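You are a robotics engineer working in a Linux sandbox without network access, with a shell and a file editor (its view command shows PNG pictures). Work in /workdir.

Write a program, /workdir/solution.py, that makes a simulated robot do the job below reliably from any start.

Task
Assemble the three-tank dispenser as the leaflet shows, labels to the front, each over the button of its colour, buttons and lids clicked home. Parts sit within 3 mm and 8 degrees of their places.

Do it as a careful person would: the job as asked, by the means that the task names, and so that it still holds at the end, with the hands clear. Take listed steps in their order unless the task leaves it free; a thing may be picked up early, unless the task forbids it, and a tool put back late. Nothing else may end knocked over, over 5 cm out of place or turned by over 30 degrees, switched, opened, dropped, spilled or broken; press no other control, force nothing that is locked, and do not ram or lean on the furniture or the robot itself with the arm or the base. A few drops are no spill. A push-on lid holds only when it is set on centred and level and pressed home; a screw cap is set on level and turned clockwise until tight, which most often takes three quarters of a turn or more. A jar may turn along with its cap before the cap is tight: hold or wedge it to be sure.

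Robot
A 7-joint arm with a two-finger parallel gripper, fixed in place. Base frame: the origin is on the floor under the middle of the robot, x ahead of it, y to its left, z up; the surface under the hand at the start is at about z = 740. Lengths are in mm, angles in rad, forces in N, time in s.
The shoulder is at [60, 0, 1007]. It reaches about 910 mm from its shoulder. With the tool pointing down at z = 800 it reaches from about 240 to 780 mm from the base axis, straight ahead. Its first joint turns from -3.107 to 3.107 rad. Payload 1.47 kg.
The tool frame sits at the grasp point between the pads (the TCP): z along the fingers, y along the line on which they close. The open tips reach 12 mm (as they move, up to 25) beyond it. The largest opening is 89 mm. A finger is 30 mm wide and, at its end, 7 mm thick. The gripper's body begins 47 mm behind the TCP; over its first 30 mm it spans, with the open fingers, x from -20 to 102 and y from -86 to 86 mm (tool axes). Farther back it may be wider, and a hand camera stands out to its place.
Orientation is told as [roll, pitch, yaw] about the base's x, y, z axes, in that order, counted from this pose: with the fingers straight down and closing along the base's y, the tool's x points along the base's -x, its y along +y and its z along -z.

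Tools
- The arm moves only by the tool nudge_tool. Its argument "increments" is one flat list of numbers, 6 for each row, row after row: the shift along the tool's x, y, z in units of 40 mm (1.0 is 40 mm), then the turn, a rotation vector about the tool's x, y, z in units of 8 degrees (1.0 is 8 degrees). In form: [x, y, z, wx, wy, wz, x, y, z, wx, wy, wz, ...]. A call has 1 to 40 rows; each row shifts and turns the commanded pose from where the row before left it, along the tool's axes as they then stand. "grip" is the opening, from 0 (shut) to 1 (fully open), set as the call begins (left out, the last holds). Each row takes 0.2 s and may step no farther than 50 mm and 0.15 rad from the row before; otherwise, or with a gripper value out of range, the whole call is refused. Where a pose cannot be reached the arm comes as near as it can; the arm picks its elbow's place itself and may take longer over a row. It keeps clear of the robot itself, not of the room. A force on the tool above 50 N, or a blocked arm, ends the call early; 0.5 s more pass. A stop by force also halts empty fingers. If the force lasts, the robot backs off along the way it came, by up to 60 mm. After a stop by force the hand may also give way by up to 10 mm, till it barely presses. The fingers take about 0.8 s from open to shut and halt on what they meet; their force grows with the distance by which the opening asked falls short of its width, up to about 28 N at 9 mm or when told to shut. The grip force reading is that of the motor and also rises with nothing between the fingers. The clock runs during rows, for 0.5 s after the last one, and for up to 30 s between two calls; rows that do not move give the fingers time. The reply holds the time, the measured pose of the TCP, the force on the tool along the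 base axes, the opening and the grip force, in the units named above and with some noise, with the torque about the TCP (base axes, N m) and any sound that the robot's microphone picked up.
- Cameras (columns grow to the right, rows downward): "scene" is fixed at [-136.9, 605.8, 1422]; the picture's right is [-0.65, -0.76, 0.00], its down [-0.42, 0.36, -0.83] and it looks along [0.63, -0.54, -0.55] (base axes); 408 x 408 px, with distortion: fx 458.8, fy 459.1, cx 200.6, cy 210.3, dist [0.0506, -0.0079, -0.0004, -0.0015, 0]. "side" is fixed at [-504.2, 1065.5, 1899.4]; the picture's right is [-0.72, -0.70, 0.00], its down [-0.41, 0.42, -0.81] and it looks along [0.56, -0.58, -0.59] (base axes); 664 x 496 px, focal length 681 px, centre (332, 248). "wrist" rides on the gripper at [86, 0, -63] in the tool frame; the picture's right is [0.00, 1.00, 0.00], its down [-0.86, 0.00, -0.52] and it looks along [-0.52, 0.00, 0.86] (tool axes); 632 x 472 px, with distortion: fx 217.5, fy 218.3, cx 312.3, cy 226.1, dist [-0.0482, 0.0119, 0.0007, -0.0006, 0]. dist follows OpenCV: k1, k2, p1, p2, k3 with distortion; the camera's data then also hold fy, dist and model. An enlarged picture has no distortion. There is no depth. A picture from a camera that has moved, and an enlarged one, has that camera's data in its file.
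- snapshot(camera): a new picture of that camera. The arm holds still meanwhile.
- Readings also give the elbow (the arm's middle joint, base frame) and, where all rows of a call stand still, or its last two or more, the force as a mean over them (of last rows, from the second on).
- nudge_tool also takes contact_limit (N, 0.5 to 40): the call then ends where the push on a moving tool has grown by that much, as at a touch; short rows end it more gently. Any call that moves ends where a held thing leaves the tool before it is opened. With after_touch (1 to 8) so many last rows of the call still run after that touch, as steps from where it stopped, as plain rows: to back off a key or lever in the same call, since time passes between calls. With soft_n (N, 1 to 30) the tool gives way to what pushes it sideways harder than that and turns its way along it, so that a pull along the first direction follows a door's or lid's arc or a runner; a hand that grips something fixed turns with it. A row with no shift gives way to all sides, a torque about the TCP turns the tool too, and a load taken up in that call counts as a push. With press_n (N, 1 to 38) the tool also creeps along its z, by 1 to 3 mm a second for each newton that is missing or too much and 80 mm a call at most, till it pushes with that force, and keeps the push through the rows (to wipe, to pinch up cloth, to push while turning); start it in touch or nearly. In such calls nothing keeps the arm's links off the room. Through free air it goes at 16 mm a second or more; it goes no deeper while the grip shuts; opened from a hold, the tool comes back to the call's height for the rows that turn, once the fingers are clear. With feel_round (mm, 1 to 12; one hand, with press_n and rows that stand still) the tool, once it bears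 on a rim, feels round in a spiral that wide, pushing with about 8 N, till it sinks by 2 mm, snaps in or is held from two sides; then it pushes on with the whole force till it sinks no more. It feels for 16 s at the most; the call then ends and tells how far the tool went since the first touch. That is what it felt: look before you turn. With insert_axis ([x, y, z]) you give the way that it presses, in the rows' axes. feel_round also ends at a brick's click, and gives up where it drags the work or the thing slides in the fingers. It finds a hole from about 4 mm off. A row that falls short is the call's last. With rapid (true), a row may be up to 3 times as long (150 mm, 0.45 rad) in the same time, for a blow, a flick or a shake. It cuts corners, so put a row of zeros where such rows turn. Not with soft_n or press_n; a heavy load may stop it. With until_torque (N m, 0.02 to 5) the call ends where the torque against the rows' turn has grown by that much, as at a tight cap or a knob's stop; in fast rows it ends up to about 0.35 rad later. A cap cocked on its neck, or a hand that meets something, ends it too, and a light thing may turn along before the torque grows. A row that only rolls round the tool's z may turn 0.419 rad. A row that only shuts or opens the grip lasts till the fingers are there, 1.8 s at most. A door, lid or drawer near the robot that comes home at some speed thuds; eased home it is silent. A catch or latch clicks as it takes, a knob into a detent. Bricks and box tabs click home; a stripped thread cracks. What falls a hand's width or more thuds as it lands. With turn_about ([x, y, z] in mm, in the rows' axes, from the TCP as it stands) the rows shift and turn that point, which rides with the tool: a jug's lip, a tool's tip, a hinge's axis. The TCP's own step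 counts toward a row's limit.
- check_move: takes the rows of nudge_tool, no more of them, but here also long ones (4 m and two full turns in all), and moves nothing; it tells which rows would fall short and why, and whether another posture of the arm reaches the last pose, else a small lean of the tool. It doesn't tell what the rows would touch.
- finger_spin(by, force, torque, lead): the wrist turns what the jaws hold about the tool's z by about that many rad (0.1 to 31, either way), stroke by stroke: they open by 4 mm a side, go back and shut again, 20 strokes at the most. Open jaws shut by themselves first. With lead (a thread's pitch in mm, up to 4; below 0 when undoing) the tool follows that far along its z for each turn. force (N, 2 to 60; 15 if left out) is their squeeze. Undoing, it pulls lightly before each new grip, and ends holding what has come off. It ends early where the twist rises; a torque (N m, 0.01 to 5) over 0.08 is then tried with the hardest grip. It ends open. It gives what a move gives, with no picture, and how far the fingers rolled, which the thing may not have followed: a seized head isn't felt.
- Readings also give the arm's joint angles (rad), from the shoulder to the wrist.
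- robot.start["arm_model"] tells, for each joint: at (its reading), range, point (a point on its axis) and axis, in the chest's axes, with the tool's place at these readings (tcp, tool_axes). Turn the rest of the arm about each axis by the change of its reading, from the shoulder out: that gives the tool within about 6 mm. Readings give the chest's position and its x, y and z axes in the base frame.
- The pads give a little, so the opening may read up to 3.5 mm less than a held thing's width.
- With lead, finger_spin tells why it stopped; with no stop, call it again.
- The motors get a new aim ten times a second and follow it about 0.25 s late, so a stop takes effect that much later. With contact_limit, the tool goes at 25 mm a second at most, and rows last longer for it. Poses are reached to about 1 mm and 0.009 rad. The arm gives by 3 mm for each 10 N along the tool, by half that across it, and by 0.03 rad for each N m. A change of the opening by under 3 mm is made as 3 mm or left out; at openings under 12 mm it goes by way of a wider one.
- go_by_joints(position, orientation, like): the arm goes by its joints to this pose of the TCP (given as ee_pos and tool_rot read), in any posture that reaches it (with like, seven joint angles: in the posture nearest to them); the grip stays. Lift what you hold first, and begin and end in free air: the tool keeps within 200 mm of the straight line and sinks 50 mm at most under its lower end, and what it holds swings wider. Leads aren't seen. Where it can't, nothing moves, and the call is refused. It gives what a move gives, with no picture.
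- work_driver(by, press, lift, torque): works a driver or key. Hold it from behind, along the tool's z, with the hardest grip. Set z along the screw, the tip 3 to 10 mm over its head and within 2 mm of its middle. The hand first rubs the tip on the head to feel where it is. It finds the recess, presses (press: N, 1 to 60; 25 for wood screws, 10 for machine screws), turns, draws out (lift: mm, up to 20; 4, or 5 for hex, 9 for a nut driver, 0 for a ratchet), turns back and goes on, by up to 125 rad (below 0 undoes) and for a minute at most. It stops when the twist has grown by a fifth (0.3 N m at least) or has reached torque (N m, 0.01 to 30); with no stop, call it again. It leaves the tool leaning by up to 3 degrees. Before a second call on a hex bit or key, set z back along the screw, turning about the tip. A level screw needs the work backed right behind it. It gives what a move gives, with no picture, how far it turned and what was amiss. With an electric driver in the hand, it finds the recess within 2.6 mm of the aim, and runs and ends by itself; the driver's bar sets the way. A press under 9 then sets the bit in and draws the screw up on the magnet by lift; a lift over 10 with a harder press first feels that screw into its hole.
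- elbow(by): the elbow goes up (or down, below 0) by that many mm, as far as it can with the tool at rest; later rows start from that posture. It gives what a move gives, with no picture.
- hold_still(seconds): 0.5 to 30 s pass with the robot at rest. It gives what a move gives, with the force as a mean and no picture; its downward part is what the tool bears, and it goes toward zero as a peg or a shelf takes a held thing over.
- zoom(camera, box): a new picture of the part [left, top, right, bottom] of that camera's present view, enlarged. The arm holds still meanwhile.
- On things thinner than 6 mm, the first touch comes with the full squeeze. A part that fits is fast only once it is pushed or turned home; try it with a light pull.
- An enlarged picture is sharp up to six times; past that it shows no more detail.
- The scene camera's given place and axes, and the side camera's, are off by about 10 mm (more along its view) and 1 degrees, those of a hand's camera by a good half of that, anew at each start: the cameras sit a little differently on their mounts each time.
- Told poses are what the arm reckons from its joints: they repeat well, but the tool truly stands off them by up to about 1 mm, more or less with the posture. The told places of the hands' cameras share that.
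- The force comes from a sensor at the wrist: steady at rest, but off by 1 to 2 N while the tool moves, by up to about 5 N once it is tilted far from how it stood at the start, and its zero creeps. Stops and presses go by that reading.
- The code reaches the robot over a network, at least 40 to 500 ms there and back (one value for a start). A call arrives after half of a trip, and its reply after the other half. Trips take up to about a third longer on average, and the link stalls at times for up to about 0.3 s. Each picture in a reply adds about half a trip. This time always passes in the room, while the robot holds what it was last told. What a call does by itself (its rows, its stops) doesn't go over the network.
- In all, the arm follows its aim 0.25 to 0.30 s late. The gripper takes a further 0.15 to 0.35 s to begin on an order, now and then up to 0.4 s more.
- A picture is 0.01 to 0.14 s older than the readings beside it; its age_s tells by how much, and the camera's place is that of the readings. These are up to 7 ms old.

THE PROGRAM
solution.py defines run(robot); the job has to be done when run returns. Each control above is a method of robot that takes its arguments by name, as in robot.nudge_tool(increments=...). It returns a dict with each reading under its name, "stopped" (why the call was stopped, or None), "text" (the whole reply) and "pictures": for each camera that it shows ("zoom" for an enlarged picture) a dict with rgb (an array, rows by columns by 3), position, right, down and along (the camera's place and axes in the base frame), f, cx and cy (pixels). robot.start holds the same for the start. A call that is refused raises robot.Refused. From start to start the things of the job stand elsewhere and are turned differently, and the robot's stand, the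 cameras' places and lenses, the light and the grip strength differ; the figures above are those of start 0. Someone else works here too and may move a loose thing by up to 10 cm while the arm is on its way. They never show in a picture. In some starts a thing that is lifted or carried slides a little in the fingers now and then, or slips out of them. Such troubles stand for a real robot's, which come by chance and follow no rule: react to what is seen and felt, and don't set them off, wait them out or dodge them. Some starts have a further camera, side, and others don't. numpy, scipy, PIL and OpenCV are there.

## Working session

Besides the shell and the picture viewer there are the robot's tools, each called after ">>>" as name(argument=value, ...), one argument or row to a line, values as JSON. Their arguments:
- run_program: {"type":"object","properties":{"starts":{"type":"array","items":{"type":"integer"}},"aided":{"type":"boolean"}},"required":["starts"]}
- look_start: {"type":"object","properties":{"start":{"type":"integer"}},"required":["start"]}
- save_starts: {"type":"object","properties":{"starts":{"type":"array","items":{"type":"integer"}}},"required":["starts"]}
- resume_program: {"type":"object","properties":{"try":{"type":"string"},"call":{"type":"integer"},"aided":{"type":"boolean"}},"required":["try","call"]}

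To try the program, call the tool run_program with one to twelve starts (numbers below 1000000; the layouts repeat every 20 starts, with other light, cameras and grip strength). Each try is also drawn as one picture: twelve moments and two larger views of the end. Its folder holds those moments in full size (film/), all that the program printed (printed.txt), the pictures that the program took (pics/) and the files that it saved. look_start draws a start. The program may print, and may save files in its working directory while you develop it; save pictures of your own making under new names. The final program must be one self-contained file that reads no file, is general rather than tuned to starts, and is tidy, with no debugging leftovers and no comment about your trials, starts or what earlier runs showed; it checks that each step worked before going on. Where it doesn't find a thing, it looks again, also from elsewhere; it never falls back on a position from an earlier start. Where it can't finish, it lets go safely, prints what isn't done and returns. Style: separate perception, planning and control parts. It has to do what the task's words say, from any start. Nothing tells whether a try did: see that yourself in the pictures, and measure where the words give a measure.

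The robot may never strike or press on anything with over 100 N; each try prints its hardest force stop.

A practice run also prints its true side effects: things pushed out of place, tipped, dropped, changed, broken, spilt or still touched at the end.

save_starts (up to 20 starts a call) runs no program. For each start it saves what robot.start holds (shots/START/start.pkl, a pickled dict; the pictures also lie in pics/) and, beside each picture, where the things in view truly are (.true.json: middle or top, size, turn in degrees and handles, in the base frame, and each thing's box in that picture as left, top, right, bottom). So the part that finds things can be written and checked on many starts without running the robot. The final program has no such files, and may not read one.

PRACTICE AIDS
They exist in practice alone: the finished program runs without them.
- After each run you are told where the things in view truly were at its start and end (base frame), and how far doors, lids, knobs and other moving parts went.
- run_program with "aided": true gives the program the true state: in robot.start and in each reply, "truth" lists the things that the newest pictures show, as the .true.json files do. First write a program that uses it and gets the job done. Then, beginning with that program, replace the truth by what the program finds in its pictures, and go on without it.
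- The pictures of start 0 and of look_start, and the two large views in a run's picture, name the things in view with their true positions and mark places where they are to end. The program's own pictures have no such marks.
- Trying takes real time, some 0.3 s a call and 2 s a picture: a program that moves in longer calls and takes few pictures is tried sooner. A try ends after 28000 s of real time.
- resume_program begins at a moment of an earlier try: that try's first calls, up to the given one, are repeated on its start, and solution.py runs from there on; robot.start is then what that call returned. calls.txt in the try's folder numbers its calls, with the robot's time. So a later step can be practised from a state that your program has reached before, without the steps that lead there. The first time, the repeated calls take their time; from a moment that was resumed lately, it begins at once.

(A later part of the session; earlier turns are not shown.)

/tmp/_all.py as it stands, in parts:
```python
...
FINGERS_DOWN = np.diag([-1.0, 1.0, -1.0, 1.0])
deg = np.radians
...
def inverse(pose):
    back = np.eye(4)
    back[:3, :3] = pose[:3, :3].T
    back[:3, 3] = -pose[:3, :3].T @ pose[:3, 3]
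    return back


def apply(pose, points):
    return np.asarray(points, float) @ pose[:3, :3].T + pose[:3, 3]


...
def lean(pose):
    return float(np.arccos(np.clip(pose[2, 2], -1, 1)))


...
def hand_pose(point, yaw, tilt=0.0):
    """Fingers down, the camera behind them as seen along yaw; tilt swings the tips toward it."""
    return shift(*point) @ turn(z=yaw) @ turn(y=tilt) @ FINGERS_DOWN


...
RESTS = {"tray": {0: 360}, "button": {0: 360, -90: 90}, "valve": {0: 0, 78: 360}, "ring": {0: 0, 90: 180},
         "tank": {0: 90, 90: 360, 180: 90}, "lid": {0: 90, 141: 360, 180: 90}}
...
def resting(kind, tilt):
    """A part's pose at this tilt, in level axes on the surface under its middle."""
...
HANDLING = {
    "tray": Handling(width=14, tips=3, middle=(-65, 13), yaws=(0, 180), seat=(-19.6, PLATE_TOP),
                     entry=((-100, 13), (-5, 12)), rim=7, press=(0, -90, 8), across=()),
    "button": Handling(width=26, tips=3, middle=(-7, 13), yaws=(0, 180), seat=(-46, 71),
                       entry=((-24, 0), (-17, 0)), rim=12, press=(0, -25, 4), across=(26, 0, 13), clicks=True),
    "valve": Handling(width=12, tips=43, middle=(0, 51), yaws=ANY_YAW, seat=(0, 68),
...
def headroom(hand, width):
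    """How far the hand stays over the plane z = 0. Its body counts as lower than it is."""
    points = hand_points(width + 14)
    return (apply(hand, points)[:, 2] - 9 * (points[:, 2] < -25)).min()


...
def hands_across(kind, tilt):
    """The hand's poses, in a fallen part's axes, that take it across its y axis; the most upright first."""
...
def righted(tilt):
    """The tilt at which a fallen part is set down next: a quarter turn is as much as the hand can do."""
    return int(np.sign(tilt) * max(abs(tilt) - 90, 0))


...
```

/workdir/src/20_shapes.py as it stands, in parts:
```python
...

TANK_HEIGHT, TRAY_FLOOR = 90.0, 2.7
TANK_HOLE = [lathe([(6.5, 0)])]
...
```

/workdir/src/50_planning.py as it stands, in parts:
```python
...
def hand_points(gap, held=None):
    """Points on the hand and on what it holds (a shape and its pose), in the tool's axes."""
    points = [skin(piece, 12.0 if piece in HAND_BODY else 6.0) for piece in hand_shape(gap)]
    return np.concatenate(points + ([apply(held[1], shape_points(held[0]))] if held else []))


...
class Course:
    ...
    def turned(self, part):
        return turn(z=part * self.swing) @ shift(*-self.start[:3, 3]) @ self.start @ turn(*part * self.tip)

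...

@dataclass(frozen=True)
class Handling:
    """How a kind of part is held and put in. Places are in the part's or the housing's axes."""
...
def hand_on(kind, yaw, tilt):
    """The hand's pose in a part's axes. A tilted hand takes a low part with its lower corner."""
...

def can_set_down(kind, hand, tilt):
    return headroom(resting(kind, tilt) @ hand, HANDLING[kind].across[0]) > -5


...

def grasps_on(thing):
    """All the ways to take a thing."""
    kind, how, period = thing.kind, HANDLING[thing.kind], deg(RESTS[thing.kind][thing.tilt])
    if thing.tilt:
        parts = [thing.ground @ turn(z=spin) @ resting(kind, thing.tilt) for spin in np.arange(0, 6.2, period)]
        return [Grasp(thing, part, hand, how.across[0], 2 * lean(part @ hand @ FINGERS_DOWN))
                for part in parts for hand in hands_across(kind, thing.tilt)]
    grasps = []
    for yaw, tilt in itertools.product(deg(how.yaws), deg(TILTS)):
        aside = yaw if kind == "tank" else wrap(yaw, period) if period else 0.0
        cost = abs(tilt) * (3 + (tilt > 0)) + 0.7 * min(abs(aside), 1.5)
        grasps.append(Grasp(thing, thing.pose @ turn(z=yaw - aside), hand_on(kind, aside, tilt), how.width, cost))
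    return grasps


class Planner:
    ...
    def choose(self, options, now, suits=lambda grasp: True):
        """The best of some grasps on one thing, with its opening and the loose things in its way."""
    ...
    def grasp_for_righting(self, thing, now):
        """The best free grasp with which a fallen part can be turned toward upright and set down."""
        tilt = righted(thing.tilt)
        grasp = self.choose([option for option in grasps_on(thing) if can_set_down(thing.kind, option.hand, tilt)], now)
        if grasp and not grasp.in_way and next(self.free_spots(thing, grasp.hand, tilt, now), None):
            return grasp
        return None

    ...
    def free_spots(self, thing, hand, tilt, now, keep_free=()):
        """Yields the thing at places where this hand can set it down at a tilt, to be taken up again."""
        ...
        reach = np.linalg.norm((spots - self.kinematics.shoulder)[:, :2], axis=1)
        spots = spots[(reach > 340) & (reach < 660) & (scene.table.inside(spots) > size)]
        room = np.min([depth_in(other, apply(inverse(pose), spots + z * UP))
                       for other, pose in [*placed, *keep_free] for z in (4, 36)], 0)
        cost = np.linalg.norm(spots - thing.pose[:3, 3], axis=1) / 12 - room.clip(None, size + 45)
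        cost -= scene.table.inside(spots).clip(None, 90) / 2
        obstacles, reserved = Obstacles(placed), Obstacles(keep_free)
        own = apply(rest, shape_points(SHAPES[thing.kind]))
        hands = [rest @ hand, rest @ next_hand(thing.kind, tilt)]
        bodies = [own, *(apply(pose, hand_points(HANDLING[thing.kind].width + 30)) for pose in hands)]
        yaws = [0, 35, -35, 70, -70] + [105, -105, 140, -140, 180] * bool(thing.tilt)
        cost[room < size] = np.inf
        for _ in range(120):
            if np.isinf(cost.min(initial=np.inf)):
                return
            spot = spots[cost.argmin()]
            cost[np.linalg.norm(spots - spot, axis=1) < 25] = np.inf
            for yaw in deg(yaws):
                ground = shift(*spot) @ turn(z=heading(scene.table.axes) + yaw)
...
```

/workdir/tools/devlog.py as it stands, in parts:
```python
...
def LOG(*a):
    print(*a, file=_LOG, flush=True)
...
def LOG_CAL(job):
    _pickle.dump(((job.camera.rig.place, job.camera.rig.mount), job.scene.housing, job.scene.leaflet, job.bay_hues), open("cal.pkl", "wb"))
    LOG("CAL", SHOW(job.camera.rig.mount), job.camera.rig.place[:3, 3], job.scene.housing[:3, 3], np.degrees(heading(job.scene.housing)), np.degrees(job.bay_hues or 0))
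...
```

```bash
cd /workdir; cat src/70*.py
```

```text
# ======================================================================================
# Control: taking parts up and setting them down
# ======================================================================================

FINE = (2, 1.5, 1, 0.7, 0.5, 0.4)


class Handler(Worker):
    """Takes parts up, watches how they lie in the fingers, and sets them down."""

    def __init__(self, robot):
        super().__init__(robot)
        self.width = 0.0   # of the part in the fingers

    def holding(self, kind):
        return -(7 if kind == "ring" else 3.5) < self.arm.gap - self.width < 3

    def find_again(self, thing, span, blockers):
        """A close look at a part that is about to be gripped. Gives its pose."""
        yaws = turns(thing.kind, span if RESTS[thing.kind][thing.tilt] else 0)
        view = self.camera.close(thing.corners, span + 6)
        seen = examine([view], thing, self.scene.wood, blockers, (span, span, 0), yaws)
        LOG("  seen", DEBUG[-1].notes, SHOW(inverse(thing.pose) @ DEBUG[-1].pose))
        if seen is None or (thing.kind == "button" and abs(wrap(seen.hue - thing.hue)) > 0.7):
            raise Trouble(f"the {thing.kind} is no longer where it was")
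        return seen.pose

    def pick(self, grasp):
        arm, scene, thing = self.arm, self.scene, grasp.thing
        LOG("PICK", thing.kind, thing.tilt, grasp.part[:3, 3], "cost", round(grasp.cost, 2), "gap", grasp.gap, SHOW(grasp.pose @ FINGERS_DOWN))
        self.planner.tried.append(grasp.pose)
        self.go_above(grasp.pose)
        arm.grip(grasp.gap)
        if scene.changed(self.camera.whole(), grasp.part[:3, 3]):
            raise Trouble("something has been moved")
        arm.approach(shift(z=45) @ grasp.pose)
        blockers = scene.everything(but=thing)
        thing.pose = self.find_again(thing.at(grasp.part), 8.0, blockers)
        target = thing.pose @ grasp.hand
        arm.move(shift(z=45) @ target)
        arm.approach(target)
        arm.settle(target, 1.0)
        self.find_again(thing, 2.0, blockers)
        arm.grip(0)
        self.width = grasp.width
        if not self.holding(thing.kind):
            raise Trouble(f"the fingers missed the {thing.kind}")
        fit = fit_shape([self.camera.close(thing.corners, 10)], SHAPES[thing.kind], thing.pose,
                        (2, 3, 0, 0, 0, 0.05), FINE, blockers, thing.ground)
        LOG("  gripped", round(fit.match, 2), fit.points, SHOW(grasp.hand @ inverse(arm.pose) @ fit.pose))
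        gone = [thing, *self.planner.contents(thing)]
        scene.loose = [other for other in scene.loose if other not in gone]
        self.stale |= len(gone) > 1
        self.held = thing.at(inverse(arm.pose) @ fit.pose)
        self.draw_out()

    def draw_out(self):
        """Takes a tray or a button that reaches into the housing out to the front."""
        arm, housing = self.arm, self.scene.housing
        x, y, z = apply(inverse(housing) @ arm.pose, self.held.corners).T
        inside = (x > -37) & (x < WALL_FRONT + 3) & (np.abs(y) < 112) & (z < SHELF_TOP - 3)
        if HANDLING[self.held.kind].way[0] and inside.any():
            arm.approach(shift(z=max(PLATE_TOP + 12 - z.min(), 0)) @ arm.aim)
            arm.approach(shift(*housing[:3, 0] * (-62 - x[inside].max())) @ arm.aim)

    def check_hold(self, view):
        """Measures anew how the part lies between the fingers: it may have slid."""
        held, tool = self.held, view.tool
        if not self.holding(held.kind):
            raise Trouble(f"the {held.kind} has left the fingers")
        shape, pads = SHAPES[held.kind], tool @ shift(z=15)
        freedom = (1.5, 0.4, 1.5, 0.005, 0.04, 0.04 if held.kind == "lid" else 0.004)
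        slid = search_shape([view], shape, tool @ held.pose, (9, 9, 0), 1.0, deg(np.arange(-18, 19, 3)),
                            axes=pads @ turn(x=np.pi / 2))
        fit, other = (fit_shape([view], shape, guess, freedom, FINE, axes=pads, noise=0.0)
                      for guess in (tool @ held.pose, slid))
        LOG("  hold", round(fit.match, 2), fit.points, SHOW(inverse(tool @ held.pose) @ fit.pose), "| slid", round(other.match, 2), other.points, SHOW(inverse(tool @ held.pose) @ other.pose), "SLID" * (other.match > fit.match + 0.07))
        held.pose = inverse(tool) @ (other if other.match > fit.match + 0.07 else fit).pose

    def let_go(self):
        self.arm.grip(self.width + 9)
        self.held = None

    def put_down(self, depth):
        """Lowers the held part until it touches something, and lets go."""
        self.arm.feel(shift(z=-depth) @ self.arm.aim, 3.0, 2.0)
        if not self.holding(self.held.kind):
            raise Trouble(f"the {self.held.kind} has left the fingers")
        self.let_go()

    def set_aside(self, tilt, keep_free=()):
        """Sets the held part down on a free spot of the table, at this tilt."""
        arm, held = self.arm, self.held
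        self.draw_out()
        spots = self.planner.free_spots(held.at(arm.pose @ held.pose), inverse(held.pose), tilt, arm.angles, keep_free)
        for spot in itertools.islice(spots, 6):
            LOG("ASIDE", held.kind, tilt, spot.pose[:3, 3], SHOW(spot.pose @ inverse(held.pose) @ FINGERS_DOWN))
            if self.glide(shift(z=CARRY_GAP) @ spot.pose @ inverse(held.pose)):
                self.check_hold(self.camera.close(apply(arm.pose, held.corners), 10))
                arm.move(shift(z=CARRY_GAP) @ spot.pose @ inverse(held.pose))
                self.put_down(CARRY_GAP + 8)
                self.scene.loose.append(spot)
                self.stale |= tilt != held.tilt
                return
        raise NoWay(f"there is no room to set the {held.kind} down")

    def clear_away(self, things, keep_free=()):
        """Moves one of these things, or something that hinders that, to a free spot."""
        grasp = self.planner.grasp_for_clearing(things, self.arm.angles)
        if grasp is None:
            raise NoWay(f"the {things[0].kind} can't be taken up")
        self.pick(grasp)
        self.set_aside(grasp.thing.tilt, [([box((-200, 0), (-115, 115), (0, 150))], self.scene.housing), *keep_free])

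    def stand_up(self, thing):
        """Turns a fallen part toward upright; where it lies badly for that, moves it first."""
        grasp = self.planner.grasp_for_righting(thing, self.arm.angles)
        if grasp is None:
            return self.clear_away([thing])
        self.pick(grasp)
        return self.set_aside(righted(thing.tilt))

    def recover(self):
        """Gets the hand empty and free after something went wrong."""
        arm = self.arm
        with contextlib.suppress(Trouble):
            arm.weigh()
            if self.held and self.holding(self.held.kind):
                self.set_aside(self.held.tilt)
        if self.held:
            self.stale = True
            with contextlib.suppress(Trouble):
                if self.holding(self.held.kind):
                    self.put_down(apply(arm.pose, self.held.corners)[:, 2].min() - self.scene.table.height + 8)
            self.held = None
        with contextlib.suppress(Trouble):
            arm.grip(arm.gap + 10)
            self.rise()


# ======================================================================================
# The job
# ======================================================================================

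TRAY = ("tray", 1)
STEPS = [TRAY] + [(kind, bay) for kind in ("button", "valve", "ring", "tank", "lid") for bay in range(3)]
RESTS_ON = {"ring": "valve", "tank": "ring", "lid": "tank"}
COLOURED = ("button", "tank")
BAY_NAMES = ("left", "middle", "right")
HARDEST_PUSH = 41.0
TRIES = 8


class Assembler(Handler):
    """Fetches the parts one by one, puts them in and checks them."""

    def __init__(self, robot):
        super().__init__(robot)
        self.done, self.tries = set(), dict.fromkeys(STEPS, 0)
        self.tray_searched = set()

    def belongs(self, thing, bay):
        if thing.kind not in COLOURED:
            return True
        return thing.hue is not None and np.argmin(np.abs(wrap(np.array(self.bay_hues) - thing.hue))) == bay

    def fetch(self, kind, bay):
        """Takes up a part for this seat, after standing it up and clearing away what hinders that."""
        scene, seat = self.scene, seat_of(kind, bay, self.scene.housing)
        for _ in range(10):
            if self.stale:
                self.survey()
            things = [thing for thing in scene.loose if thing.kind == kind]
            ready = [thing for thing in things if not thing.tilt and self.belongs(thing, bay)]
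            fallen = [thing for thing in things if thing.tilt]
            grasps = [self.planner.grasp_for_seat(thing, seat, self.arm.angles) for thing in ready]
            grasp = min(filter(None, grasps), key=lambda grasp: grasp.cost + 4 * len(grasp.in_way), default=None)
            if grasp and not grasp.in_way:
                return self.pick(grasp)
            if grasp:
                self.clear_away(grasp.in_way, [(hand_shape(grasp.gap), grasp.pose)])
            elif self.may_lie_in_tray(kind, bay, ready + fallen):
                self.take_tray_out()
                raise NoWay("the tray has to go back in first")
            elif ready:
                self.clear_away(ready)
            elif fallen:
                self.stand_up(fallen[0])
            else:
                raise Missing(f"no {kind} for the {BAY_NAMES[bay]} bay is in sight")
        raise NoWay(f"the way to the {kind} can't be cleared")

    def may_lie_in_tray(self, kind, bay, things):
        """Tells whether the part for a seat is, or may be, in the fitted tray and out of reach there."""
        tray = self.scene.fitted.get(TRAY)
        if tray is None or (not things and (not self.lost[kind] or (kind, bay) in self.tray_searched)):
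            return False
        self.tray_searched.add((kind, bay))
        return all(thing in self.planner.contents(tray) for thing in things)

    def take_tray_out(self):
        tray = self.scene.fitted.pop(TRAY)
        self.scene.loose.append(tray)
        self.done.discard(TRAY)
        self.clear_away([tray])
        self.stale, self.lost = True, dict.fromkeys(SHAPES, 0)

    # ---- Putting a part in

    def local_seat(self, view, kind, bay):
        """The seat as this view shows it: the arm's reckoning is off a little with each posture."""
        scene = self.scene
        in_hand = [(SHAPES[kind], view.tool @ self.held.pose)] if self.held else []
        if kind == "lid":
            tank = scene.fitted["tank", bay]
            fit = fit_shape([view], *tank.placed, (1.0, 1.0, 0.3, 0, 0, 0.02), FINE[1:], in_hand, noise=0.0)
            LOG("  seat", round(fit.match, 2), fit.points, SHOW(inverse(tank.pose) @ fit.pose))
            return fit.pose @ shift(z=HANDLING["lid"].seat[1] - HANDLING["tank"].seat[1])
        fit = fit_shape([view], HOUSING, scene.housing, (1.0, 1.0, 0.3, 0, 0, 0.002), FINE[1:],
                        in_hand + scene.built()[1:], noise=0.0)
        LOG("  seat", round(fit.match, 2), fit.points, SHOW(inverse(scene.housing) @ fit.pose))
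        return seat_of(kind, bay, fit.pose)

    def drive(self, home, way, unloaded, limit_at):
        """Pushes toward home in small steps, up to a force that depends on how far it still is.

        A part that slips on as the hand eases off is pushed again. Gives the distance left.
        """
        arm, clicks, force = self.arm, self.arm.clicks, 0.0

        def short():
            return (home - arm.pose)[:3, 3] @ way

        def finished():
            return force >= limit_at(short()) or short() < -4 or (arm.clicks > clicks and short() < 3)
        for _ in range(30):
            if finished():
                arm.relax(unloaded)
                if finished():
                    break
                force = 0.0
            force = arm.push(way, np.clip((limit_at(short()) - force) / 2.2, 1.0, 3.0), unloaded)
        arm.relax(unloaded)
        LOG("  driven: short", round(short(), 1), "force", round(force, 1), "clicks", arm.clicks - clicks, "side", (home - arm.pose)[:3, 3])
        return short()

    def lower_between_rails(self, seat, home):
        """Lowers the tray onto the plate. Where it meets a rail, it steps away from that side."""
        arm, high, unloaded = self.arm, self.arm.aim, self.arm.moment
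        for _ in range(6):
            arm.feel(shift(z=-16) @ high, 3.0, 2.5)
            LOG("  lowered", (arm.pose - home)[:3, 3])
            if (arm.pose - home)[2, 3] < 3:
                return True
            arm.move(shift(z=-1.5) @ arm.aim, rest=2)
            high = shift(*-np.sign((arm.moment - unloaded) @ seat[:3, 0]) * 0.8 * seat[:3, 1]) @ high
            arm.move(high)
        return False

    def put_in(self, kind, seat, feel_round):
        """Takes the held part along its way in. Tells whether it got well in; if not, backs out."""
        arm, how, way = self.arm, HANDLING[kind], seat[:3, :3] @ HANDLING[kind].way
        hover, start, home = [stop @ inverse(self.held.pose) for stop in way_in(kind, seat)]

        def limit_at(short):
            return 14.0 if short > how.rim - 2.5 else HARDEST_PUSH if how.clicks or short > 2 else 7.0
        arm.move(hover)
        unloaded = arm.weigh()
        arm.feel(start, 6.0, 8.0)
        if apart(arm.pose, start) < 4:
            arm.settle(start, 0.6, way)
            if kind != "tray" or self.lower_between_rails(seat, home):
                arm.feel(shift(*way * ((home - start)[:3, 3] @ way + 4)) @ arm.aim, 5.0, 2.5)
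                LOG("  felt", (home - arm.pose)[:3, 3])
                short = self.drive(home, way, unloaded, limit_at) if self.holding(kind) else np.inf
                if short > how.rim - 2.5 and feel_round and self.holding(kind):
                    arm.feel_round(way)
                    short = self.drive(home, way, unloaded, limit_at)
                if short < 0.55 * how.rim:
                    return True
            arm.move(start)
        arm.move(hover)
        return False

    def insert(self, kind, bay):
        """Puts the held part in its seat and lets go. Gives the seat as it was seen."""
        arm, seat = self.arm, seat_of(kind, bay, self.scene.housing)
        self.travel(way_in(kind, seat)[0] @ inverse(self.held.pose))
        for attempt in range(4):
            view = self.camera.close(np.r_[apply(arm.pose, self.held.corners), Thing(kind, seat).corners], 12)
            self.check_hold(view)
            if not self.planner.can_insert(kind, inverse(self.held.pose), seat, arm.angles):
                raise NoWay(f"the {kind} has slid too far in the fingers")
            seat = self.local_seat(view, kind, bay)
            if self.put_in(kind, seat, attempt > 0 and kind != "tray") and self.holding(kind):
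                self.let_go()
                return seat
        raise Trouble(f"the {kind} doesn't go in")

    def press_home(self, kind, seat):
        """Presses a part that sits in its seat home with the finger tips."""
        arm, how = self.arm, HANDLING[kind]
        (gap, x, z), way = how.press, seat[:3, :3] @ how.way
        home = seat @ hand_pose((x, 0, z + finger_reach(gap)), 0)
        start = shift(*-way * (how.rim + 5)) @ home
        self.withdraw()
        arm.grip(gap)
        self.travel(start)
        arm.settle(start, 0.8, way)
        unloaded = arm.weigh()
        arm.feel(shift(*way * (how.rim + 9)) @ arm.aim, 5.0, 2.5)
        self.drive(home, way, unloaded, lambda short: HARDEST_PUSH if how.clicks else 28.0 if short > 1.5 else 14.0)
        arm.move(start)

    def withdraw(self):
        """Lifts the open fingers off the part that they have let go."""
        self.arm.move(shift(z=35) @ self.arm.aim)

    def inspect(self, kind, bay, yaw):
        """Looks at a seat. Gives it as seen, and the part that is found in or just before it."""
        scene, shape, how = self.scene, SHAPES[kind], HANDLING[kind]
        seat = seat_of(kind, bay, scene.housing)
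        target = apply(seat, corners_of(shape).mean(0))
        if not self.visit(viewpoint(target, far, heading(seat) + yaw, deg(tilt))
                          for far, tilt in ((190, -8), (190, 0), (240, 0), (300, 8))):
            raise NoWay(f"the {kind} can't be looked at")
        view = self.camera.close(Thing(kind, seat).corners, 22)
        seat = self.local_seat(view, kind, bay)
        others = scene.built(but=(kind, bay))
        guess = search_shape([view], shape, seat @ shift(*-8 * how.way), 11 * np.abs(how.way), 1.0, blockers=others)
        fit = fit_shape([view], shape, guess, np.r_[0.6 + 2 * np.abs(how.way), 0.02, 0.02, 0.03], FINE, others, noise=0.0)
        thing = recognise([view], Thing(kind, fit.pose, match=fit.match), scene.wood, others)
        LOG("  placed", kind, DEBUG[-1].notes, fit.points, SHOW(inverse(seat) @ fit.pose), thing is not None)
        if thing and kind == "tank":
            thing = read_label([view], thing, scene.wood, others)
        return seat, thing if fit.match > 0.5 else None

    # ---- The steps

    def install(self, kind, bay):
        scene = self.scene
        self.fetch(kind, bay)
        part, clicks = self.held, self.arm.clicks
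        seat = self.insert(kind, bay)
        scene.fitted[kind, bay] = part.at(seat_of(kind, bay, scene.housing))
        if HANDLING[kind].clicks and self.arm.clicks == clicks:
            self.press_home(kind, seat)

    def confirm(self, kind, bay):
        """Makes sure that the right part is home in a seat, pressing it if it stands out."""
        for yaw in deg([0, 25, -25]):
            seat, thing = self.inspect(kind, bay, yaw)
            if thing is None or not self.belongs(thing, bay):
                continue
            off = untwist(inverse(seat) @ thing.pose)
            if np.linalg.norm(off[3:]) > deg(6):
                continue
            if off[:3] @ HANDLING[kind].way < -2:
                self.press_home(kind, seat)
            elif np.linalg.norm(off[:3]) < 2.6:
                return
        del self.scene.fitted[kind, bay]
        raise Trouble(f"the {kind} is not in its place")

    def next_step(self):
        """The first step of the leaflet that is not done, can be done and has not been given up."""
        return next(((kind, bay) for kind, bay in STEPS if (kind, bay) not in self.done and self.tries[kind, bay] < TRIES
                     and (kind not in RESTS_ON or (RESTS_ON[kind], bay) in self.done)), None)

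    def work(self):
        while step := self.next_step():
            try:
                LOG("=====", *step)
                LOG_STATE(self)
                if step not in self.scene.fitted:
                    self.install(*step)
                self.confirm(*step)
                self.done.add(step)
            except Trouble as trouble:
                LOG("TROUBLE", *step, trouble)
                LOG_STATE(self)
                self.tries[step] += TRIES / 2 if isinstance(trouble, Missing) else 1
                self.stale |= not isinstance(trouble, NoWay)
                self.recover()

    def assemble(self):
        """Does all the steps, and then looks once more at each part that is still in sight."""
        self.work()
        self.done = {(kind, bay) for kind, bay in self.done if kind in ("valve", "ring")}
        self.work()


def run(robot):
    job = Assembler(robot)
    try:
        job.get_bearings()
        LOG_CAL(job)
        job.assemble()
    except Trouble as trouble:
        print("Stopped:", trouble)
    job.recover()
    missing = [kind if kind == "tray" else f"{BAY_NAMES[bay]} {kind}" for kind, bay in STEPS
               if (kind, bay) not in job.done]
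    print("Not done: " + ", ".join(missing) if missing else "The dispenser is assembled.")
```

```bash
cd /workdir; cat tools/devlog.py tools/dev.py tools/det.py tools/sum.py tools/lg.py tools/post.py tools/build.sh
```

```text
# ---- development only ----
import pickle as _pickle, time as _time
np.set_printoptions(precision=2, suppress=True, linewidth=200)
_LOG = open("log.txt", "w")
def LOG(*a):
    print(*a, file=_LOG, flush=True)
_PLAIN = ('stopped','text','t','ee_pos','tool_rot','force','moment','finger_gap','grip_force','joint angles','elbow',"joints allow a turn about the tool's z of",'chest position','chest axes','truth','pictures','mean force')
class Spy:
    def __init__(s, robot):
        s.r = robot; s.start = robot.start; s.Refused = robot.Refused; s.n = 0; s.truth = {}; s.note(robot.start)
    def note(s, o):
        if 'truth' in o: s.seen = o['truth']
    def near(s, o):
        if not o.get('truth') or not hasattr(s, 'tool'): return ''
        t = min([t for t in o['truth'] if 'centre' in t], key=lambda t: np.linalg.norm(np.array(t['centre']) - s.tool[:3, 3]))
        return f"T {t['name']} {t['centre']} rel {apply(inverse(s.tool), t['centre']).round(1).tolist()} yaw {t['yaw']} tilt {t['tilt']}"
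    def __getattr__(s, name):
        def call(**k):
            s.n += 1
            show = {a: (np.round(np.reshape(b, (-1, 6)).sum(0) * [40, 40, 40, 8, 8, 8], 1).tolist() + [len(b) // 6] if a == 'increments' else np.round(b, 2).tolist() if not isinstance(b, str) else b) for a, b in k.items()}
            try:
                o = getattr(s.r, name)(**k)
            except s.r.Refused as e:
                LOG(f'#{s.n} REFUSED', name, show, e); s.n -= 1; raise
            s.note(o)
            if name in ('snapshot', 'zoom'):
                LOG(f'#{s.n}', name, show.get('box', ''), s.near(o), list(o) if s.n < 6 else '')
                p = list(o['pictures'].values())[0]
                _pickle.dump({'pictures': {'p': {**p, 'rgb': cv2.imencode('.png', p['rgb'])[1]}}, 'truth': o.get('truth'), 'gap': getattr(s, 'gap', 88.8), 'tool': getattr(s, 'tool', None)}, open(f'p{s.n:04d}.pkl', 'wb'))
            elif 'ee_pos' in o:
                s.gap = o['finger_gap']; s.tool = shift(*o['ee_pos']); s.tool[:3, :3] = Rotation.from_euler('xyz', o['tool_rot']).as_matrix(); s.tool = s.tool @ FINGERS_DOWN
                LOG(f'#{s.n}', name[:5], *[f'{a[:5]}={b}' for a, b in show.items()], '->', o['t'], o['ee_pos'], np.round(np.degrees(o['tool_rot']), 1).tolist(), 'F', o.get('mean force', o['force']), 'M', o['moment'], 'gap', o['finger_gap'], o['grip_force'],
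                    *(['J', np.round(o['joint angles'], 2).tolist()]), (o['stopped'] or '')[:70], *[f'{a}:{o[a]}' for a in o if a not in _PLAIN and not a.startswith('stopped')])
            return o
        return call
def SHOW(p): return untwist(p) * [1, 1, 1, 57.3, 57.3, 57.3]
def LOG_CAL(job):
    _pickle.dump(((job.camera.rig.place, job.camera.rig.mount), job.scene.housing, job.scene.leaflet, job.bay_hues), open("cal.pkl", "wb"))
    LOG("CAL", SHOW(job.camera.rig.mount), job.camera.rig.place[:3, 3], job.scene.housing[:3, 3], np.degrees(heading(job.scene.housing)), np.degrees(job.bay_hues or 0))
def LOG_STATE(job):
    s = job.scene; T = lambda t: t and (t.kind, t.pose, t.hue, t.tilt)
    _pickle.dump(dict(rig=(job.camera.rig.place, job.camera.rig.mount, job.camera.rig._readings), table=(s.table.axes, s.table.low, s.table.high), housing=s.housing, leaflet=s.leaflet, wood=s.wood,
        loose=[T(t) for t in s.loose], fitted={k: T(t) for k, t in s.fitted.items()}, held=T(job.held), hues=job.bay_hues, done=job.done, angles=job.arm.angles, aim=job.arm.aim, gap=job.arm.gap,
        start={k: v for k, v in job.arm.robot.start.items() if k not in ("pictures", "truth")}), open(f"state{job.arm.robot.n:04d}.pkl", "wb"))
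_run = run
def run(robot):
    import traceback
    t0 = _time.time()
    try: _run(Spy(robot))
    except Exception:
        LOG("CRASH", traceback.format_exc()); print("CRASH", traceback.format_exc()[-300:])
    LOG("END real", round(_time.time() - t0), "cpu", round(_time.process_time()))
import glob,pickle,sys,os
_src=''.join(open(f).read() for f in sorted(glob.glob('/workdir/src/[0-9]*.py')))
exec(compile(_src,'/tmp/_all.py','exec')); open('/tmp/_all.py','w').write(_src)
from PIL import Image
def LOG(*a): pass
def SHOW(p): return untwist(p) * [1, 1, 1, 57.3, 57.3, 57.3]
np.set_printoptions(precision=2,suppress=True,linewidth=160)
def load(f,mount=None,gap=None):
    return View(list(pickle.load(open(f,'rb'))['pictures'].values())[0],mount,gap)
def bright(rgb):
    m=rgb.astype(float); return (255*(m/np.percentile(m,99.5)).clip(0,1)**0.8).astype('uint8')
def draw(view,items,blockers=(),im=None,col=(255,0,0)):
    im=bright(view.rgb) if im is None else im
    for shape,pose in items:
        p,n,o=outline(view,shape,pose,blockers,spacing=5)
        for u in view.pixels(p): cv2.circle(im,(int(round(u[0]*8)),int(round(u[1]*8))),7,col,-1,shift=3)
    return im
def montage(ims,out,cols,scale=1):
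    ims=[cv2.resize(m,None,fx=scale,fy=scale,interpolation=cv2.INTER_AREA) if scale!=1 else m for m in ims]
    h=max(m.shape[0] for m in ims);w=max(m.shape[1] for m in ims)
    W=np.zeros((h*((len(ims)+cols-1)//cols),w*cols,3),'uint8')
    for i,m in enumerate(ims): W[h*(i//cols):h*(i//cols)+m.shape[0],w*(i%cols):w*(i%cols)+m.shape[1]]=m if m.ndim==3 else m[...,None]
    Image.fromarray(W).save(out)
def fit_geometry(groups,par,free,widths,calibrate=False,dof=(5,5,1e-3,1e-5,1e-5,0.2)):
    """groups: list of [views,pose,blockers]; fits shape parameters, poses and (maybe) mount, with per-view slack."""
    par=dict(par); nv=sum(len(g[0]) for g in groups); nf=len(free); ng=len(groups)
    for width in widths:
        N=nf+6*ng+6+6*nv; H=np.zeros((N,N)); b=np.zeros(N); iv=0; tot=cnt=0
        for gi,g in enumerate(groups):
            build=g[2]; shape=build(par); ds={}
            for ki,k in enumerate(free):
                if k.split('_')[0]!=build.__name__: continue
                s2=build({**par,k:par[k]+0.01}); ds[ki]=[((b.points-a.points)/0.01,(b.radius-a.radius)/0.01) for a,b in zip(shape,s2)]
            for v in g[0]:
                P,n,o=outline(v,shape,g[1],[(h[2](par),h[1]) for h in groups if h is not g and h[2].__name__=='H' and g[2].__name__!='H'],spacing=4)
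                if len(P)<8: iv+=1; continue
                wp=max(width*v.f/np.median(P[:,2]),0.8); off,st=match_edges(v,P,n,wp)
                w=st*(1-(off/(2.5*wp+.5))**2).clip(0)**2; tot+=w.sum(); cnt+=len(w)
                S=pixel_slopes(v,P,n); J=np.zeros((len(P),N)); tc=inverse(v.camera)@g[1]; Po=apply(inverse(tc),P); So=S[:,:3]@tc[:3,:3]
                for pi,piece in enumerate(shape):
                    m=o==pi
                    if not m.any(): continue
                    q=Po[m]-piece.radius*So[m]/np.linalg.norm(So[m],axis=1)[:,None]
                    sup=So[m]@piece.points.T/np.linalg.norm(So[m],axis=1)[:,None]; idx=np.argsort(-sup,1)[:,:2]
                    A,B=piece.points[idx[:,0]],piece.points[idx[:,1]]; t=(((q-A)*(B-A)).sum(1)/(((B-A)**2).sum(1)+1e-9)).clip(0,1)[:,None]
                    for k in ds:
                        dV,dr=ds[k][pi]; J[m,k]=(So[m]*((1-t)*dV[idx[:,0]]+t*dV[idx[:,1]])).sum(1)+dr*np.linalg.norm(So[m],axis=1)
                J[:,nf+6*gi:][:,:6]=S@adjoint(tc); J[:,nf+6*ng:][:,:6]=-S; J[:,nf+6*ng+6+6*iv:][:,:6]=-S; iv+=1
                w=w/(1+wp)**2; H+=J.T*w@J; b+=J.T*w@off
        pr=1/np.r_[np.full(nf,2.),np.tile(dof,ng),MOUNT_FREEDOM if calibrate else np.full(6,1e-7),np.tile(POSE_NOISE,nv)]**2
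        C=np.linalg.inv(H+np.diag(pr)); x=C@b
        for k,name in enumerate(free): par[name]+=x[k]
        for gi,g in enumerate(groups): g[1]=g[1]@twist(x[nf+6*gi:][:6])
        if calibrate: m=groups[0][0][0].mount; m[:]=m@twist(x[nf+6*ng:][:6])
    print('match',round(tot/cnt,2),' '.join(f'{k}={par[k]:.2f}({np.sqrt(C[i,i]):.2f})' for i,k in enumerate(free)))
    print(' view slack rms',x[nf+6*ng+6:].reshape(-1,6).std(0)*[1,1,1,1e3,1e3,1e3])
    for g in groups: print(' pose',g[2].__name__,g[1][:3,3],np.degrees(untwist(g[1])[3:]))
    return par
def loadp(run,n,mount=None):
    d=pickle.load(open(f'{run}/p{n:04d}.pkl','rb')); p=dict(d['pictures']['p']); p['rgb']=cv2.imdecode(p['rgb'],1)
    rig=mount or Rig(); place=rig.place
    v=View(p,rig); v.gap=d['gap']; v.valid&=1-v.silhouette(hand_shape(d['gap']),v.tool,grow=3.0); v.truth=d['truth']; return v
import re
def zooms(run,a=0,b=10**9):
    z=[int(re.match(r'#(\d+)',l).group(1)) for l in open(run+'/log.txt') if re.match(r'#\d+ (zoom|snapshot)',l)]
    return [n for n in z if a<=n<=b]
def true_things(views):
    T={}
    for v in views:
        for t in v.truth or []: T[(t['name'],tuple(t['centre']))]=t
    out=[]
    for t in T.values():
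        k=t['name'].split()[-1]
        if k not in SHAPES or (k=='tray' and 'drip' not in t['name']): continue
        P=shift(*t['centre'][:2],t['foot_top_z'][0])@turn(z=deg(t['yaw']+90))
        if k=='tray': P=P@shift(15)
        if k=='button': P=P@shift(-6)
        th=Thing(k,P); th.name=t['name']; out.append(th)
    return out
def survey_run(r,n=16):
    m,H,L=cal(r)[:3]; V=[loadp(r,k,m) for k in zooms(r)[:n]]
    t=find_table([V],H[2,3]); S=Survey(V,t); return V,S,H
def cal(r):
    c=list(pickle.load(open(r+'/cal.pkl','rb'))); rig=Rig()
    if isinstance(c[0],tuple): rig.place,rig.mount=c[0]
    else: rig.mount=c[0]
    return [rig]+c[1:]
def state(r,n=None):
    fs=sorted(glob.glob(r+'/state*.pkl')); f=fs[0] if n is None else [f for f in fs if int(f[-8:-4])<=n][-1]
    d=pickle.load(open(f,'rb')); rig=Rig(); rig.place,rig.mount,rig._readings=d['rig']
    sc=Scene(Table(*d['table']),d['housing'],d['leaflet'],d['wood'],[Thing(*t) for t in d['loose']],{k:Thing(*t) for k,t in d['fitted'].items()})
    return d,rig,sc
def surveys(r):
    """picture numbers of each survey"""
    out=[];cur=[]
    for l in open(r+'/log.txt'):
        m=re.match(r'#(\d+) zoom (\[[^\]]*\])',l)
        if m and m.group(2) in ('[6, 57, 322, 293]','[310, 57, 626, 293]'): cur.append(int(m.group(1)))
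        if l.startswith('SURVEY'): out.append(cur); cur=[]
    return out
exec(open('/workdir/tools/dev.py').read())
import time
def check(r,V,S,H,fitted,fallen,verbose=False):
    t0=time.time(); L=S.find_leaflet(); DEBUG.clear()
    T=[t for t in true_things(V) if not any(k==t.kind and np.linalg.norm((seat_of(k,b,H)-t.pose)[:2,3])<9 for k,b in fitted)]
    fixed=[(HOUSING,H),(LEAFLET,L)]+[Thing(k,seat_of(k,b,H)).placed for k,b in fitted]
    F=S.find_parts({k:(1 if k=='tray' else 3)-sum(a==k for a,b in fitted) for k in SHAPES},fixed,fallen)
    out=[]
    for i,t in enumerate(F):
        if t.kind=='tank':
            bl=fixed+[o.placed for o in F if o is not t]
            if fallen: t=right_end_up(V,t,bl)
            F[i]=read_label(V,t,S.wood,bl) if not t.tilt else t
    hues=read_leaflet(V,L,S.wood,[fixed[0]]+fixed[2:]+[t.placed for t in F])
    print(r,len(F),'of',len(T),'leaflet',hues and np.degrees(hues).round(),round(time.time()-t0,1),end=' ')
    mins={}
    for t in T:
        c=[f for f in F if f.kind==t.kind and np.linalg.norm((f.ground-t.pose)[:2,3])<14]
        if not c: print('\n  MISSED',t.name,t.pose[:3,3],[(d.kind,d.tilt,d.notes) for d in DEBUG if d.kind==t.kind and np.linalg.norm((d.ground-t.pose)[:2,3])<25]); continue
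        f=c[0]; per=np.radians(RESTS[f.kind][0]*(4 if f.kind=='tank' and f.hue is not None else 1)); dy=np.degrees(wrap(heading(f.pose)-heading(t.pose),per or 1e-9)); d=np.linalg.norm((f.ground-t.pose)[:2,3])
        if d>2.5 or abs(dy)>4 or f.tilt: print('\n  OFF',t.name,f.tilt,round(d,1),round(dy,1),round(f.match,2))
        mins[f.kind]=min(mins.get(f.kind,1),round(float(f.match),2))
        if f.kind=='tank' and not f.tilt: print(t.name[0]+(str(round(np.degrees(f.hue))) if f.hue is not None else '?'),round(f.notes,2),end=' ')
    for f in F:
        if not [t for t in T if f.kind==t.kind and np.linalg.norm((f.ground-t.pose)[:2,3])<14]: print('\n  FALSE',f.kind,f.tilt,f.pose[:3,3],f.match)
    print(list(mins.values()),'fallen best',max([(round(float(d.match),2),d.kind,d.tilt) for d in DEBUG if d.tilt and d.tilt!=180],default=0))
if __name__=='__main__':
    for r in sys.argv[2:]:
        if ':' in r:
            r,k=r.split(':'); ns=surveys(r)[int(k)]; d,rig,sc=state(r,max(ns[0],int(sorted(glob.glob(r+'/state*'))[0][-8:-4]))); V=[loadp(r,n,rig) for n in ns]
            check(r+':'+k,V,Survey(V,sc.table),sc.housing,list(sc.fitted),sys.argv[1]=='f')
        else: check(r,*survey_run(r),[],sys.argv[1]=='f')
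import re,sys
for r in sys.argv[1:]:
    L=open(r+'/log.txt').read().split('\n'); print('##',r,L[-2][:60],'swings',sum('go_by' in l for l in L),'surveys',sum(l.startswith('SURVEY') for l in L))
    step=''
    for l in L:
        if l.startswith('====='): step=l[6:]
        if re.search(r'REFUSED|^TROUBLE|^  check|NOWAY|NOTPLACED|^  gone|CRASH|Error|heard:thud|stops so far',l): print('  ',step,'|',(l if not l.startswith('#') else l[:6]+' '+l[-130:])[:230])
import sys,re
f=sys.argv[1]; a=int(sys.argv[2]) if len(sys.argv)>2 else 0; b=int(sys.argv[3]) if len(sys.argv)>3 else 10**9; keep=sys.argv[4] if len(sys.argv)>4 else ''
n=0
for l in open(f if f.endswith('txt') else f+'/log.txt'):
    m=re.match(r'#(\d+)',l)
    if m: n=int(m.group(1))
    if not a<=n<=b: continue
    if m and re.search(r'snapshot|zoom',l) and 'p' not in keep: continue
    l=l.strip().replace('incre=','').replace(', ',' ').replace('nudge ','')
    l=re.sub(r"(?<![\d.])-?0\.0(?!\d)","0",l)
    if 'J' not in keep: l=re.sub(r' J \[[^\]]*\]','',l); l=re.sub(r' like=\[[^\]]*\]','',l)
    if 'M' not in keep: l=re.sub(r' M \[[^\]]*\]','',l)
    print(l[:420])
import re,sys
for l in open(sys.argv[1]+'/log.txt'):
    m=re.match(r"#(\d+) (\w+) (.*?)-> (\S+) (\[.*?\]) (\[.*?\]) F .* J (\[.*?\])(.*)",l)
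    if m and int(sys.argv[2])<=int(m[1])<=int(sys.argv[3]):
        r=re.search(r'incre=\[(.*?)\]',m[3])
        if m[2]!='nudge' or (r and float(r[1].split(',')[-1])>=12 and 'conta' not in m[3]): print(f"#{m[1]} {m[2]} {[round(x) for x in eval(m[5])]} {[round(x) for x in eval(m[6])]} J{m[7]}".replace(', ',' '))
    elif l.startswith(('  check','  NOWAY')) : print(l[:260].rstrip())
#!/bin/bash
# build.sh [extra files appended]
cd /workdir; cat src/[0-9]*.py "$@" > solution.py
```

```bash
cd /workdir; cat > /tmp/a.py <<'E'
exec(open('/workdir/tools/dev.py').read())
for kind in RESTS:
    for tilt in RESTS[kind]:
        if not tilt: continue
        hs=hands_across(kind,tilt); t2=righted(tilt)
        def sl(P):
            z=P[:3,2]; x=P[:3,0]
            # slant: positive when the tips swing toward the camera side
            return round(float(np.degrees(np.arcsin(np.clip(-x[2],-1,1)))))
        print(kind,tilt,'->',t2,[(sl(resting(kind,tilt)@h),sl(resting(kind,t2)@h),round(float(np.degrees(lean(resting(kind,t2)@h@FINGERS_DOWN)))),round(float(headroom(resting(kind,t2)@h,HANDLING[kind].across[0])))) for h in hs if headroom(resting(kind,t2)@h,HANDLING[kind].across[0])>-25])
print(hand_pose((0,0,0),0,deg(30))[:3,:3])
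E
python3 /tmp/a.py
```

```text
button -90 -> 0 [(18, -72, 72, -20), (24, -66, 66, -8), (30, -60, 60, -5), (36, -54, 54, -4), (42, -48, 48, -4), (-42, 48, 48, -15), (-48, 42, 42, -4), (-54, 36, 36, -3), (-60, 30, 30, -2)]
valve 78 -> 0 [(0, -78, 78, -8), (6, -72, 72, 3), (-6, -84, 84, -19), (12, -66, 66, 15), (18, -60, 60, 19), (-18, 60, 60, -20), (24, -54, 54, 19), (-24, 54, 54, -6), (30, -48, 48, 19), (-30, 48, 48, 8), (36, -42, 42, 20), (-36, 42, 42, 20), (42, -36, 36, 20), (-42, 36, 36, 20), (-48, 30, 30, 21), (-54, 24, 24, 22), (-60, 18, 18, 23), (-66, 12, 12, 26)]
ring 90 -> 0 [(24, -66, 66, -17), (30, -60, 60, -13), (36, -54, 54, -13), (42, -48, 48, -13), (-42, 48, 48, -24), (-48, 42, 42, -12), (-54, 36, 36, -12), (-60, 30, 30, -11), (-66, 24, 24, -10)]
tank 90 -> 0 [(0, -90, 90, -1), (6, -84, 84, 10), (12, -78, 78, 21), (18, -72, 72, 34), (-18, 72, 72, -18), (24, -66, 66, 46), (-24, 66, 66, -3), (30, -60, 60, 53), (-30, 60, 60, 13), (36, -54, 54, 54), (-36, 54, 54, 28), (42, -48, 48, 56), (-42, 48, 48, 43), (48, -42, 42, 57), (-48, 42, 42, 57), (-54, 36, 36, 58), (-60, 30, 30, 59), (-66, 24, 24, 60)]
tank 180 -> 90 [(12, -78, 78, -11), (18, -72, 72, 5), (24, -66, 66, 21), (30, -60, 60, 30), (-30, 60, 60, -10), (36, -54, 54, 32), (-36, 54, 54, 6), (42, -48, 48, 28), (-42, 48, 48, 15), (48, -42, 42, 26), (-48, 42, 42, 26), (-54, 36, 36, 24), (-60, 30, 30, 22), (-66, 24, 24, 21)]
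lid 141 -> 51 [(12, -78, 78, -23), (18, -72, 72, -11), (24, -66, 66, 0), (30, -60, 60, 6), (36, -54, 54, 6), (-36, 54, 54, -20), (42, -48, 48, 6), (-42, 48, 48, -7), (-48, 42, 42, 6), (-54, 36, 36, 8), (-60, 30, 30, 8), (-66, 24, 24, 9)]
lid 180 -> 90 [(12, -78, 78, -19), (18, -72, 72, -8), (24, -66, 66, 4), (30, -60, 60, 9), (36, -54, 54, 9), (-36, 54, 54, -17), (42, -48, 48, 9), (-42, 48, 48, -4), (-48, 42, 42, 9), (-54, 36, 36, 11), (-60, 30, 30, 12), (-66, 24, 24, 13)]
[[-0.87  0.   -0.5 ]
 [ 0.    1.    0.  ]
 [ 0.5   0.   -0.87]]
```

```bash
cd /workdir; python3 - <<'E'
import re
p='src/50_planning.py'; s=open(p).read()
old=s[s.index('def can_set_down(kind, hand, tilt):'):s.index('@dataclass\nclass Grasp:')]
new='''def righting_hands(kind, tilt):
    """Those hands across a fallen part that can bring it lowest over the table once it is turned."""
    hands, rest = hands_across(kind, tilt), resting(kind, righted(tilt))
    rooms = [min(headroom(rest @ hand, HANDLING[kind].across[0]), 0) for hand in hands]
    return [hand for hand, room in zip(hands, rooms) if room > max(rooms) - 3.5]


def next_hand(kind, tilt):
    """The hand's pose with which a part that rests at this tilt is best taken up again."""
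    if tilt and tilt in RESTS[kind]:
        return righting_hands(kind, tilt)[0]
    return inverse(resting(kind, tilt)) @ hand_on(kind, 0, 0)


'''
s=s.replace(old,new)
s=s.replace('''def grasps_on(thing):
    """All the ways to take a thing."""''','''def grasps_on(thing, hands=hands_across):
    """All the ways to take a thing."""''').replace("for part in parts for hand in hands_across(kind, thing.tilt)]","for part in parts for hand in hands(kind, thing.tilt)]")
s=s.replace('''        tilt = righted(thing.tilt)
        grasp = self.choose([option for option in grasps_on(thing) if can_set_down(thing.kind, option.hand, tilt)], now)
        if grasp and not grasp.in_way and next(self.free_spots(thing, grasp.hand, tilt, now), None):
''','''        grasp = self.choose(grasps_on(thing, righting_hands), now)
        if grasp and not grasp.in_way and next(self.free_spots(thing, grasp.hand, righted(thing.tilt), now), None):
''')
s=s.replace('''        hands = [rest @ hand, rest @ next_hand(thing.kind, tilt)]
        bodies = [own, *(apply(pose, hand_points(HANDLING[thing.kind].width + 30)) for pose in hands)]
''','''        how, hands = HANDLING[thing.kind], [rest @ hand, rest @ next_hand(thing.kind, tilt)]
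        fingers = hand_points(max(how.width + 30, how.across[0] + 14 if thing.tilt else 0))
        bodies = [own, *(apply(pose, fingers) for pose in hands)]
''')
open(p,'w').write(s)
p='src/20_shapes.py'; s=open(p).read()
s=s.replace("TANK_HEIGHT, TRAY_FLOOR = 90.0, 2.7","TRAY_FLOOR = 2.7")
open(p,'w').write(s)
E
grep -n "left the tool\|TROUBLE" runs/019_start7/log.txt | cut -c1-520 | head -12; cat runs/019_start7/calls.txt | head -5; ls runs/019_start7 | grep -v '^p0\|^state'
```

```text
59:#67 nudge incre=[38.1, -70.5, -17.9, 0.4, -0.1, -263.7, 40] -> 126.7 [248.2, 295.2, 825.8] [-0.1, -0.2, -30.0] F [0.2, 0.2, 0.1] M [-0.03, 0.03, -0.01] gap 0.0 22.4 J [-0.8, 0.59, 1.77, 2.6, -0.81, 0.86, -1.01] stopped in row 31: the held thing left the tool; the commanded pose is
60:TROUBLE tray 1 stopped in row 31: the held thing left the tool; the commanded pose is now the measured one
111:#123 nudge incre=[51.4, 74.7, -18.2, -0.0, -0.0, -45.2, 12] -> 217.0 [234.3, 304.4, 826.6] [0.0, 0.1, 18.3] F [0.1, 0.3, 0.4] M [-0.03, 0.01, 0.01] gap 0.0 22.8 J [2.05, -0.26, -1.04, 2.64, -0.37, 0.67, -2.14] stopped in row 6: the held thing left the tool; the commanded pose is 
112:TROUBLE tray 1 stopped in row 6: the held thing left the tool; the commanded pose is now the measured one
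415:#381 nudge incre=[-142.8, 347.1, -112.3, -0.1, 0.1, -14.7, 35] -> 671.6 [497.5, 128.6, 827.6] [0.1, 0.2, 44.4] F [-0.5, 0.7, 0.4] M [-0.09, -0.07, -0.02] gap 0.0 22.9 J [0.28, 0.17, 0.01, 2.27, -0.0, 0.7, 2.66] stopped in row 22: the held thing left the tool; the commanded pose is
416:TROUBLE valve 2 stopped in row 22: the held thing left the tool; the commanded pose is now the measured one
499:TROUBLE missing valve 2
575:TROUBLE missing tank 0
584:TROUBLE tank 1 the tank is no longer where it was
1 1.0 s nudge_tool
2 1.4 s check_move
3 6.7 s nudge_tool
4 7.1 s zoom
5 7.6 s zoom
cal.pkl
calls.txt
film
film.png
log.txt
pics
printed.txt
solution.py
```

```bash
cd /workdir; timeout 500 python3 tools/det.py f runs/013_start1 runs/013_start12 runs/013_start7 runs/015_start3 runs/019_start7:1 2>&1 | tail -20
```

```text
runs/013_start1 16 of 16 leaflet [ 96.  24. -56.] 21.8 g98 0.42 y25 0.35 p-61 0.44 [0.76, 0.77, 0.84, 0.81, 0.85, 0.77] fallen best (0.44, 'button', -90)
runs/013_start12 16 of 16 leaflet [ 92.  21. -52.] 23.9 
  OFF drip tray 0 2.6 -0.6 0.59

  OFF seal ring 0 2.9 -0.0 0.81
g90 0.23 
  OFF yellow label tank 0 2.6 0.6 0.78
y26 0.42 
  OFF seal ring 0 2.8 0.0 0.77

  OFF pink label tank 0 2.8 1.3 0.72
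p? 0.08 [0.59, 0.74, 0.77, 0.72, 0.86, 0.73] fallen best (0.61, 'ring', 90)
runs/013_start7 16 of 16 leaflet [ 95.  22. -54.] 22.7 g93 0.39 y26 0.35 p-58 0.49 [0.78, 0.78, 0.81, 0.78, 0.9, 0.79] fallen best (0.49, 'ring', 90)
runs/015_start3 16 of 16 leaflet [100.  24. -54.] 22.9 g84 0.25 y28 0.27 p? 0.08 [0.63, 0.75, 0.82, 0.75, 0.9, 0.78] fallen best (0.67, 'ring', 90)
runs/019_start7:1 16 of 16 leaflet [ 92.  22. -52.] 21.7 g90 0.34 y26 0.35 p-58 0.44 [0.68, 0.77, 0.78, 0.81, 0.89, 0.81] fallen best (0.52, 'ring', 90)
```

```bash
cd /workdir; python3 - <<'E'
p='tools/devlog.py'; s=open(p).read()
s=s.replace('''    def __getattr__(s, name):
        def call(**k):
            s.n += 1
''','''    def nudge_tool(s, **k):
        rows = len(k['increments']) // 6
        job = _JOB[0] if _JOB else None
        if DROPS and job and job.held and set(k) == {'increments'} and rows >= 6 and s.drops < DROPS[1]:
            if not hasattr(s, 'rng'): s.rng = np.random.default_rng(int(abs(sum(s.start['ee_pos'])) * 10) + DROPS[2])
            if s.rng.random() < DROPS[0].get(job.held.kind, 0):
                n = int(s.rng.integers(2, rows + 1)); s.drops += 1; call = s.__getattr__('nudge_tool')
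                LOG('INJECT drop', job.held.kind, n, 'of', rows)
                o = call(increments=k['increments'][:6 * n])
                if not o['stopped']:
                    call(increments=[0.0] * 18, grip=min((o['finger_gap'] + 22) / 88.8, 1)); call(increments=[0.0] * 6, grip=0.0)
                    o = call(increments=[0.0] * 6); o['stopped'] = 'injected: the held thing left the tool'
                return o
        return s.__getattr__('nudge_tool')(**k)
    def __getattr__(s, name):
        def call(**k):
            s.n += 1
''').replace("s.n = 0;","s.n = 0; s.drops = 0;")
s=s.replace("class Spy:","_JOB = []; DROPS = None\nclass Spy:").replace("def LOG_CAL(job):\n","def LOG_CAL(job):\n    _JOB[:] = [job]\n")
open(p,'w').write(s)
E
tools/build.sh tools/devlog.py; python3 -c "import ast;ast.parse(open('solution.py').read())"; python3 -m pyflakes solution.py 2>&1 | head
```

```text
python3.13: No module named pyflakes
```

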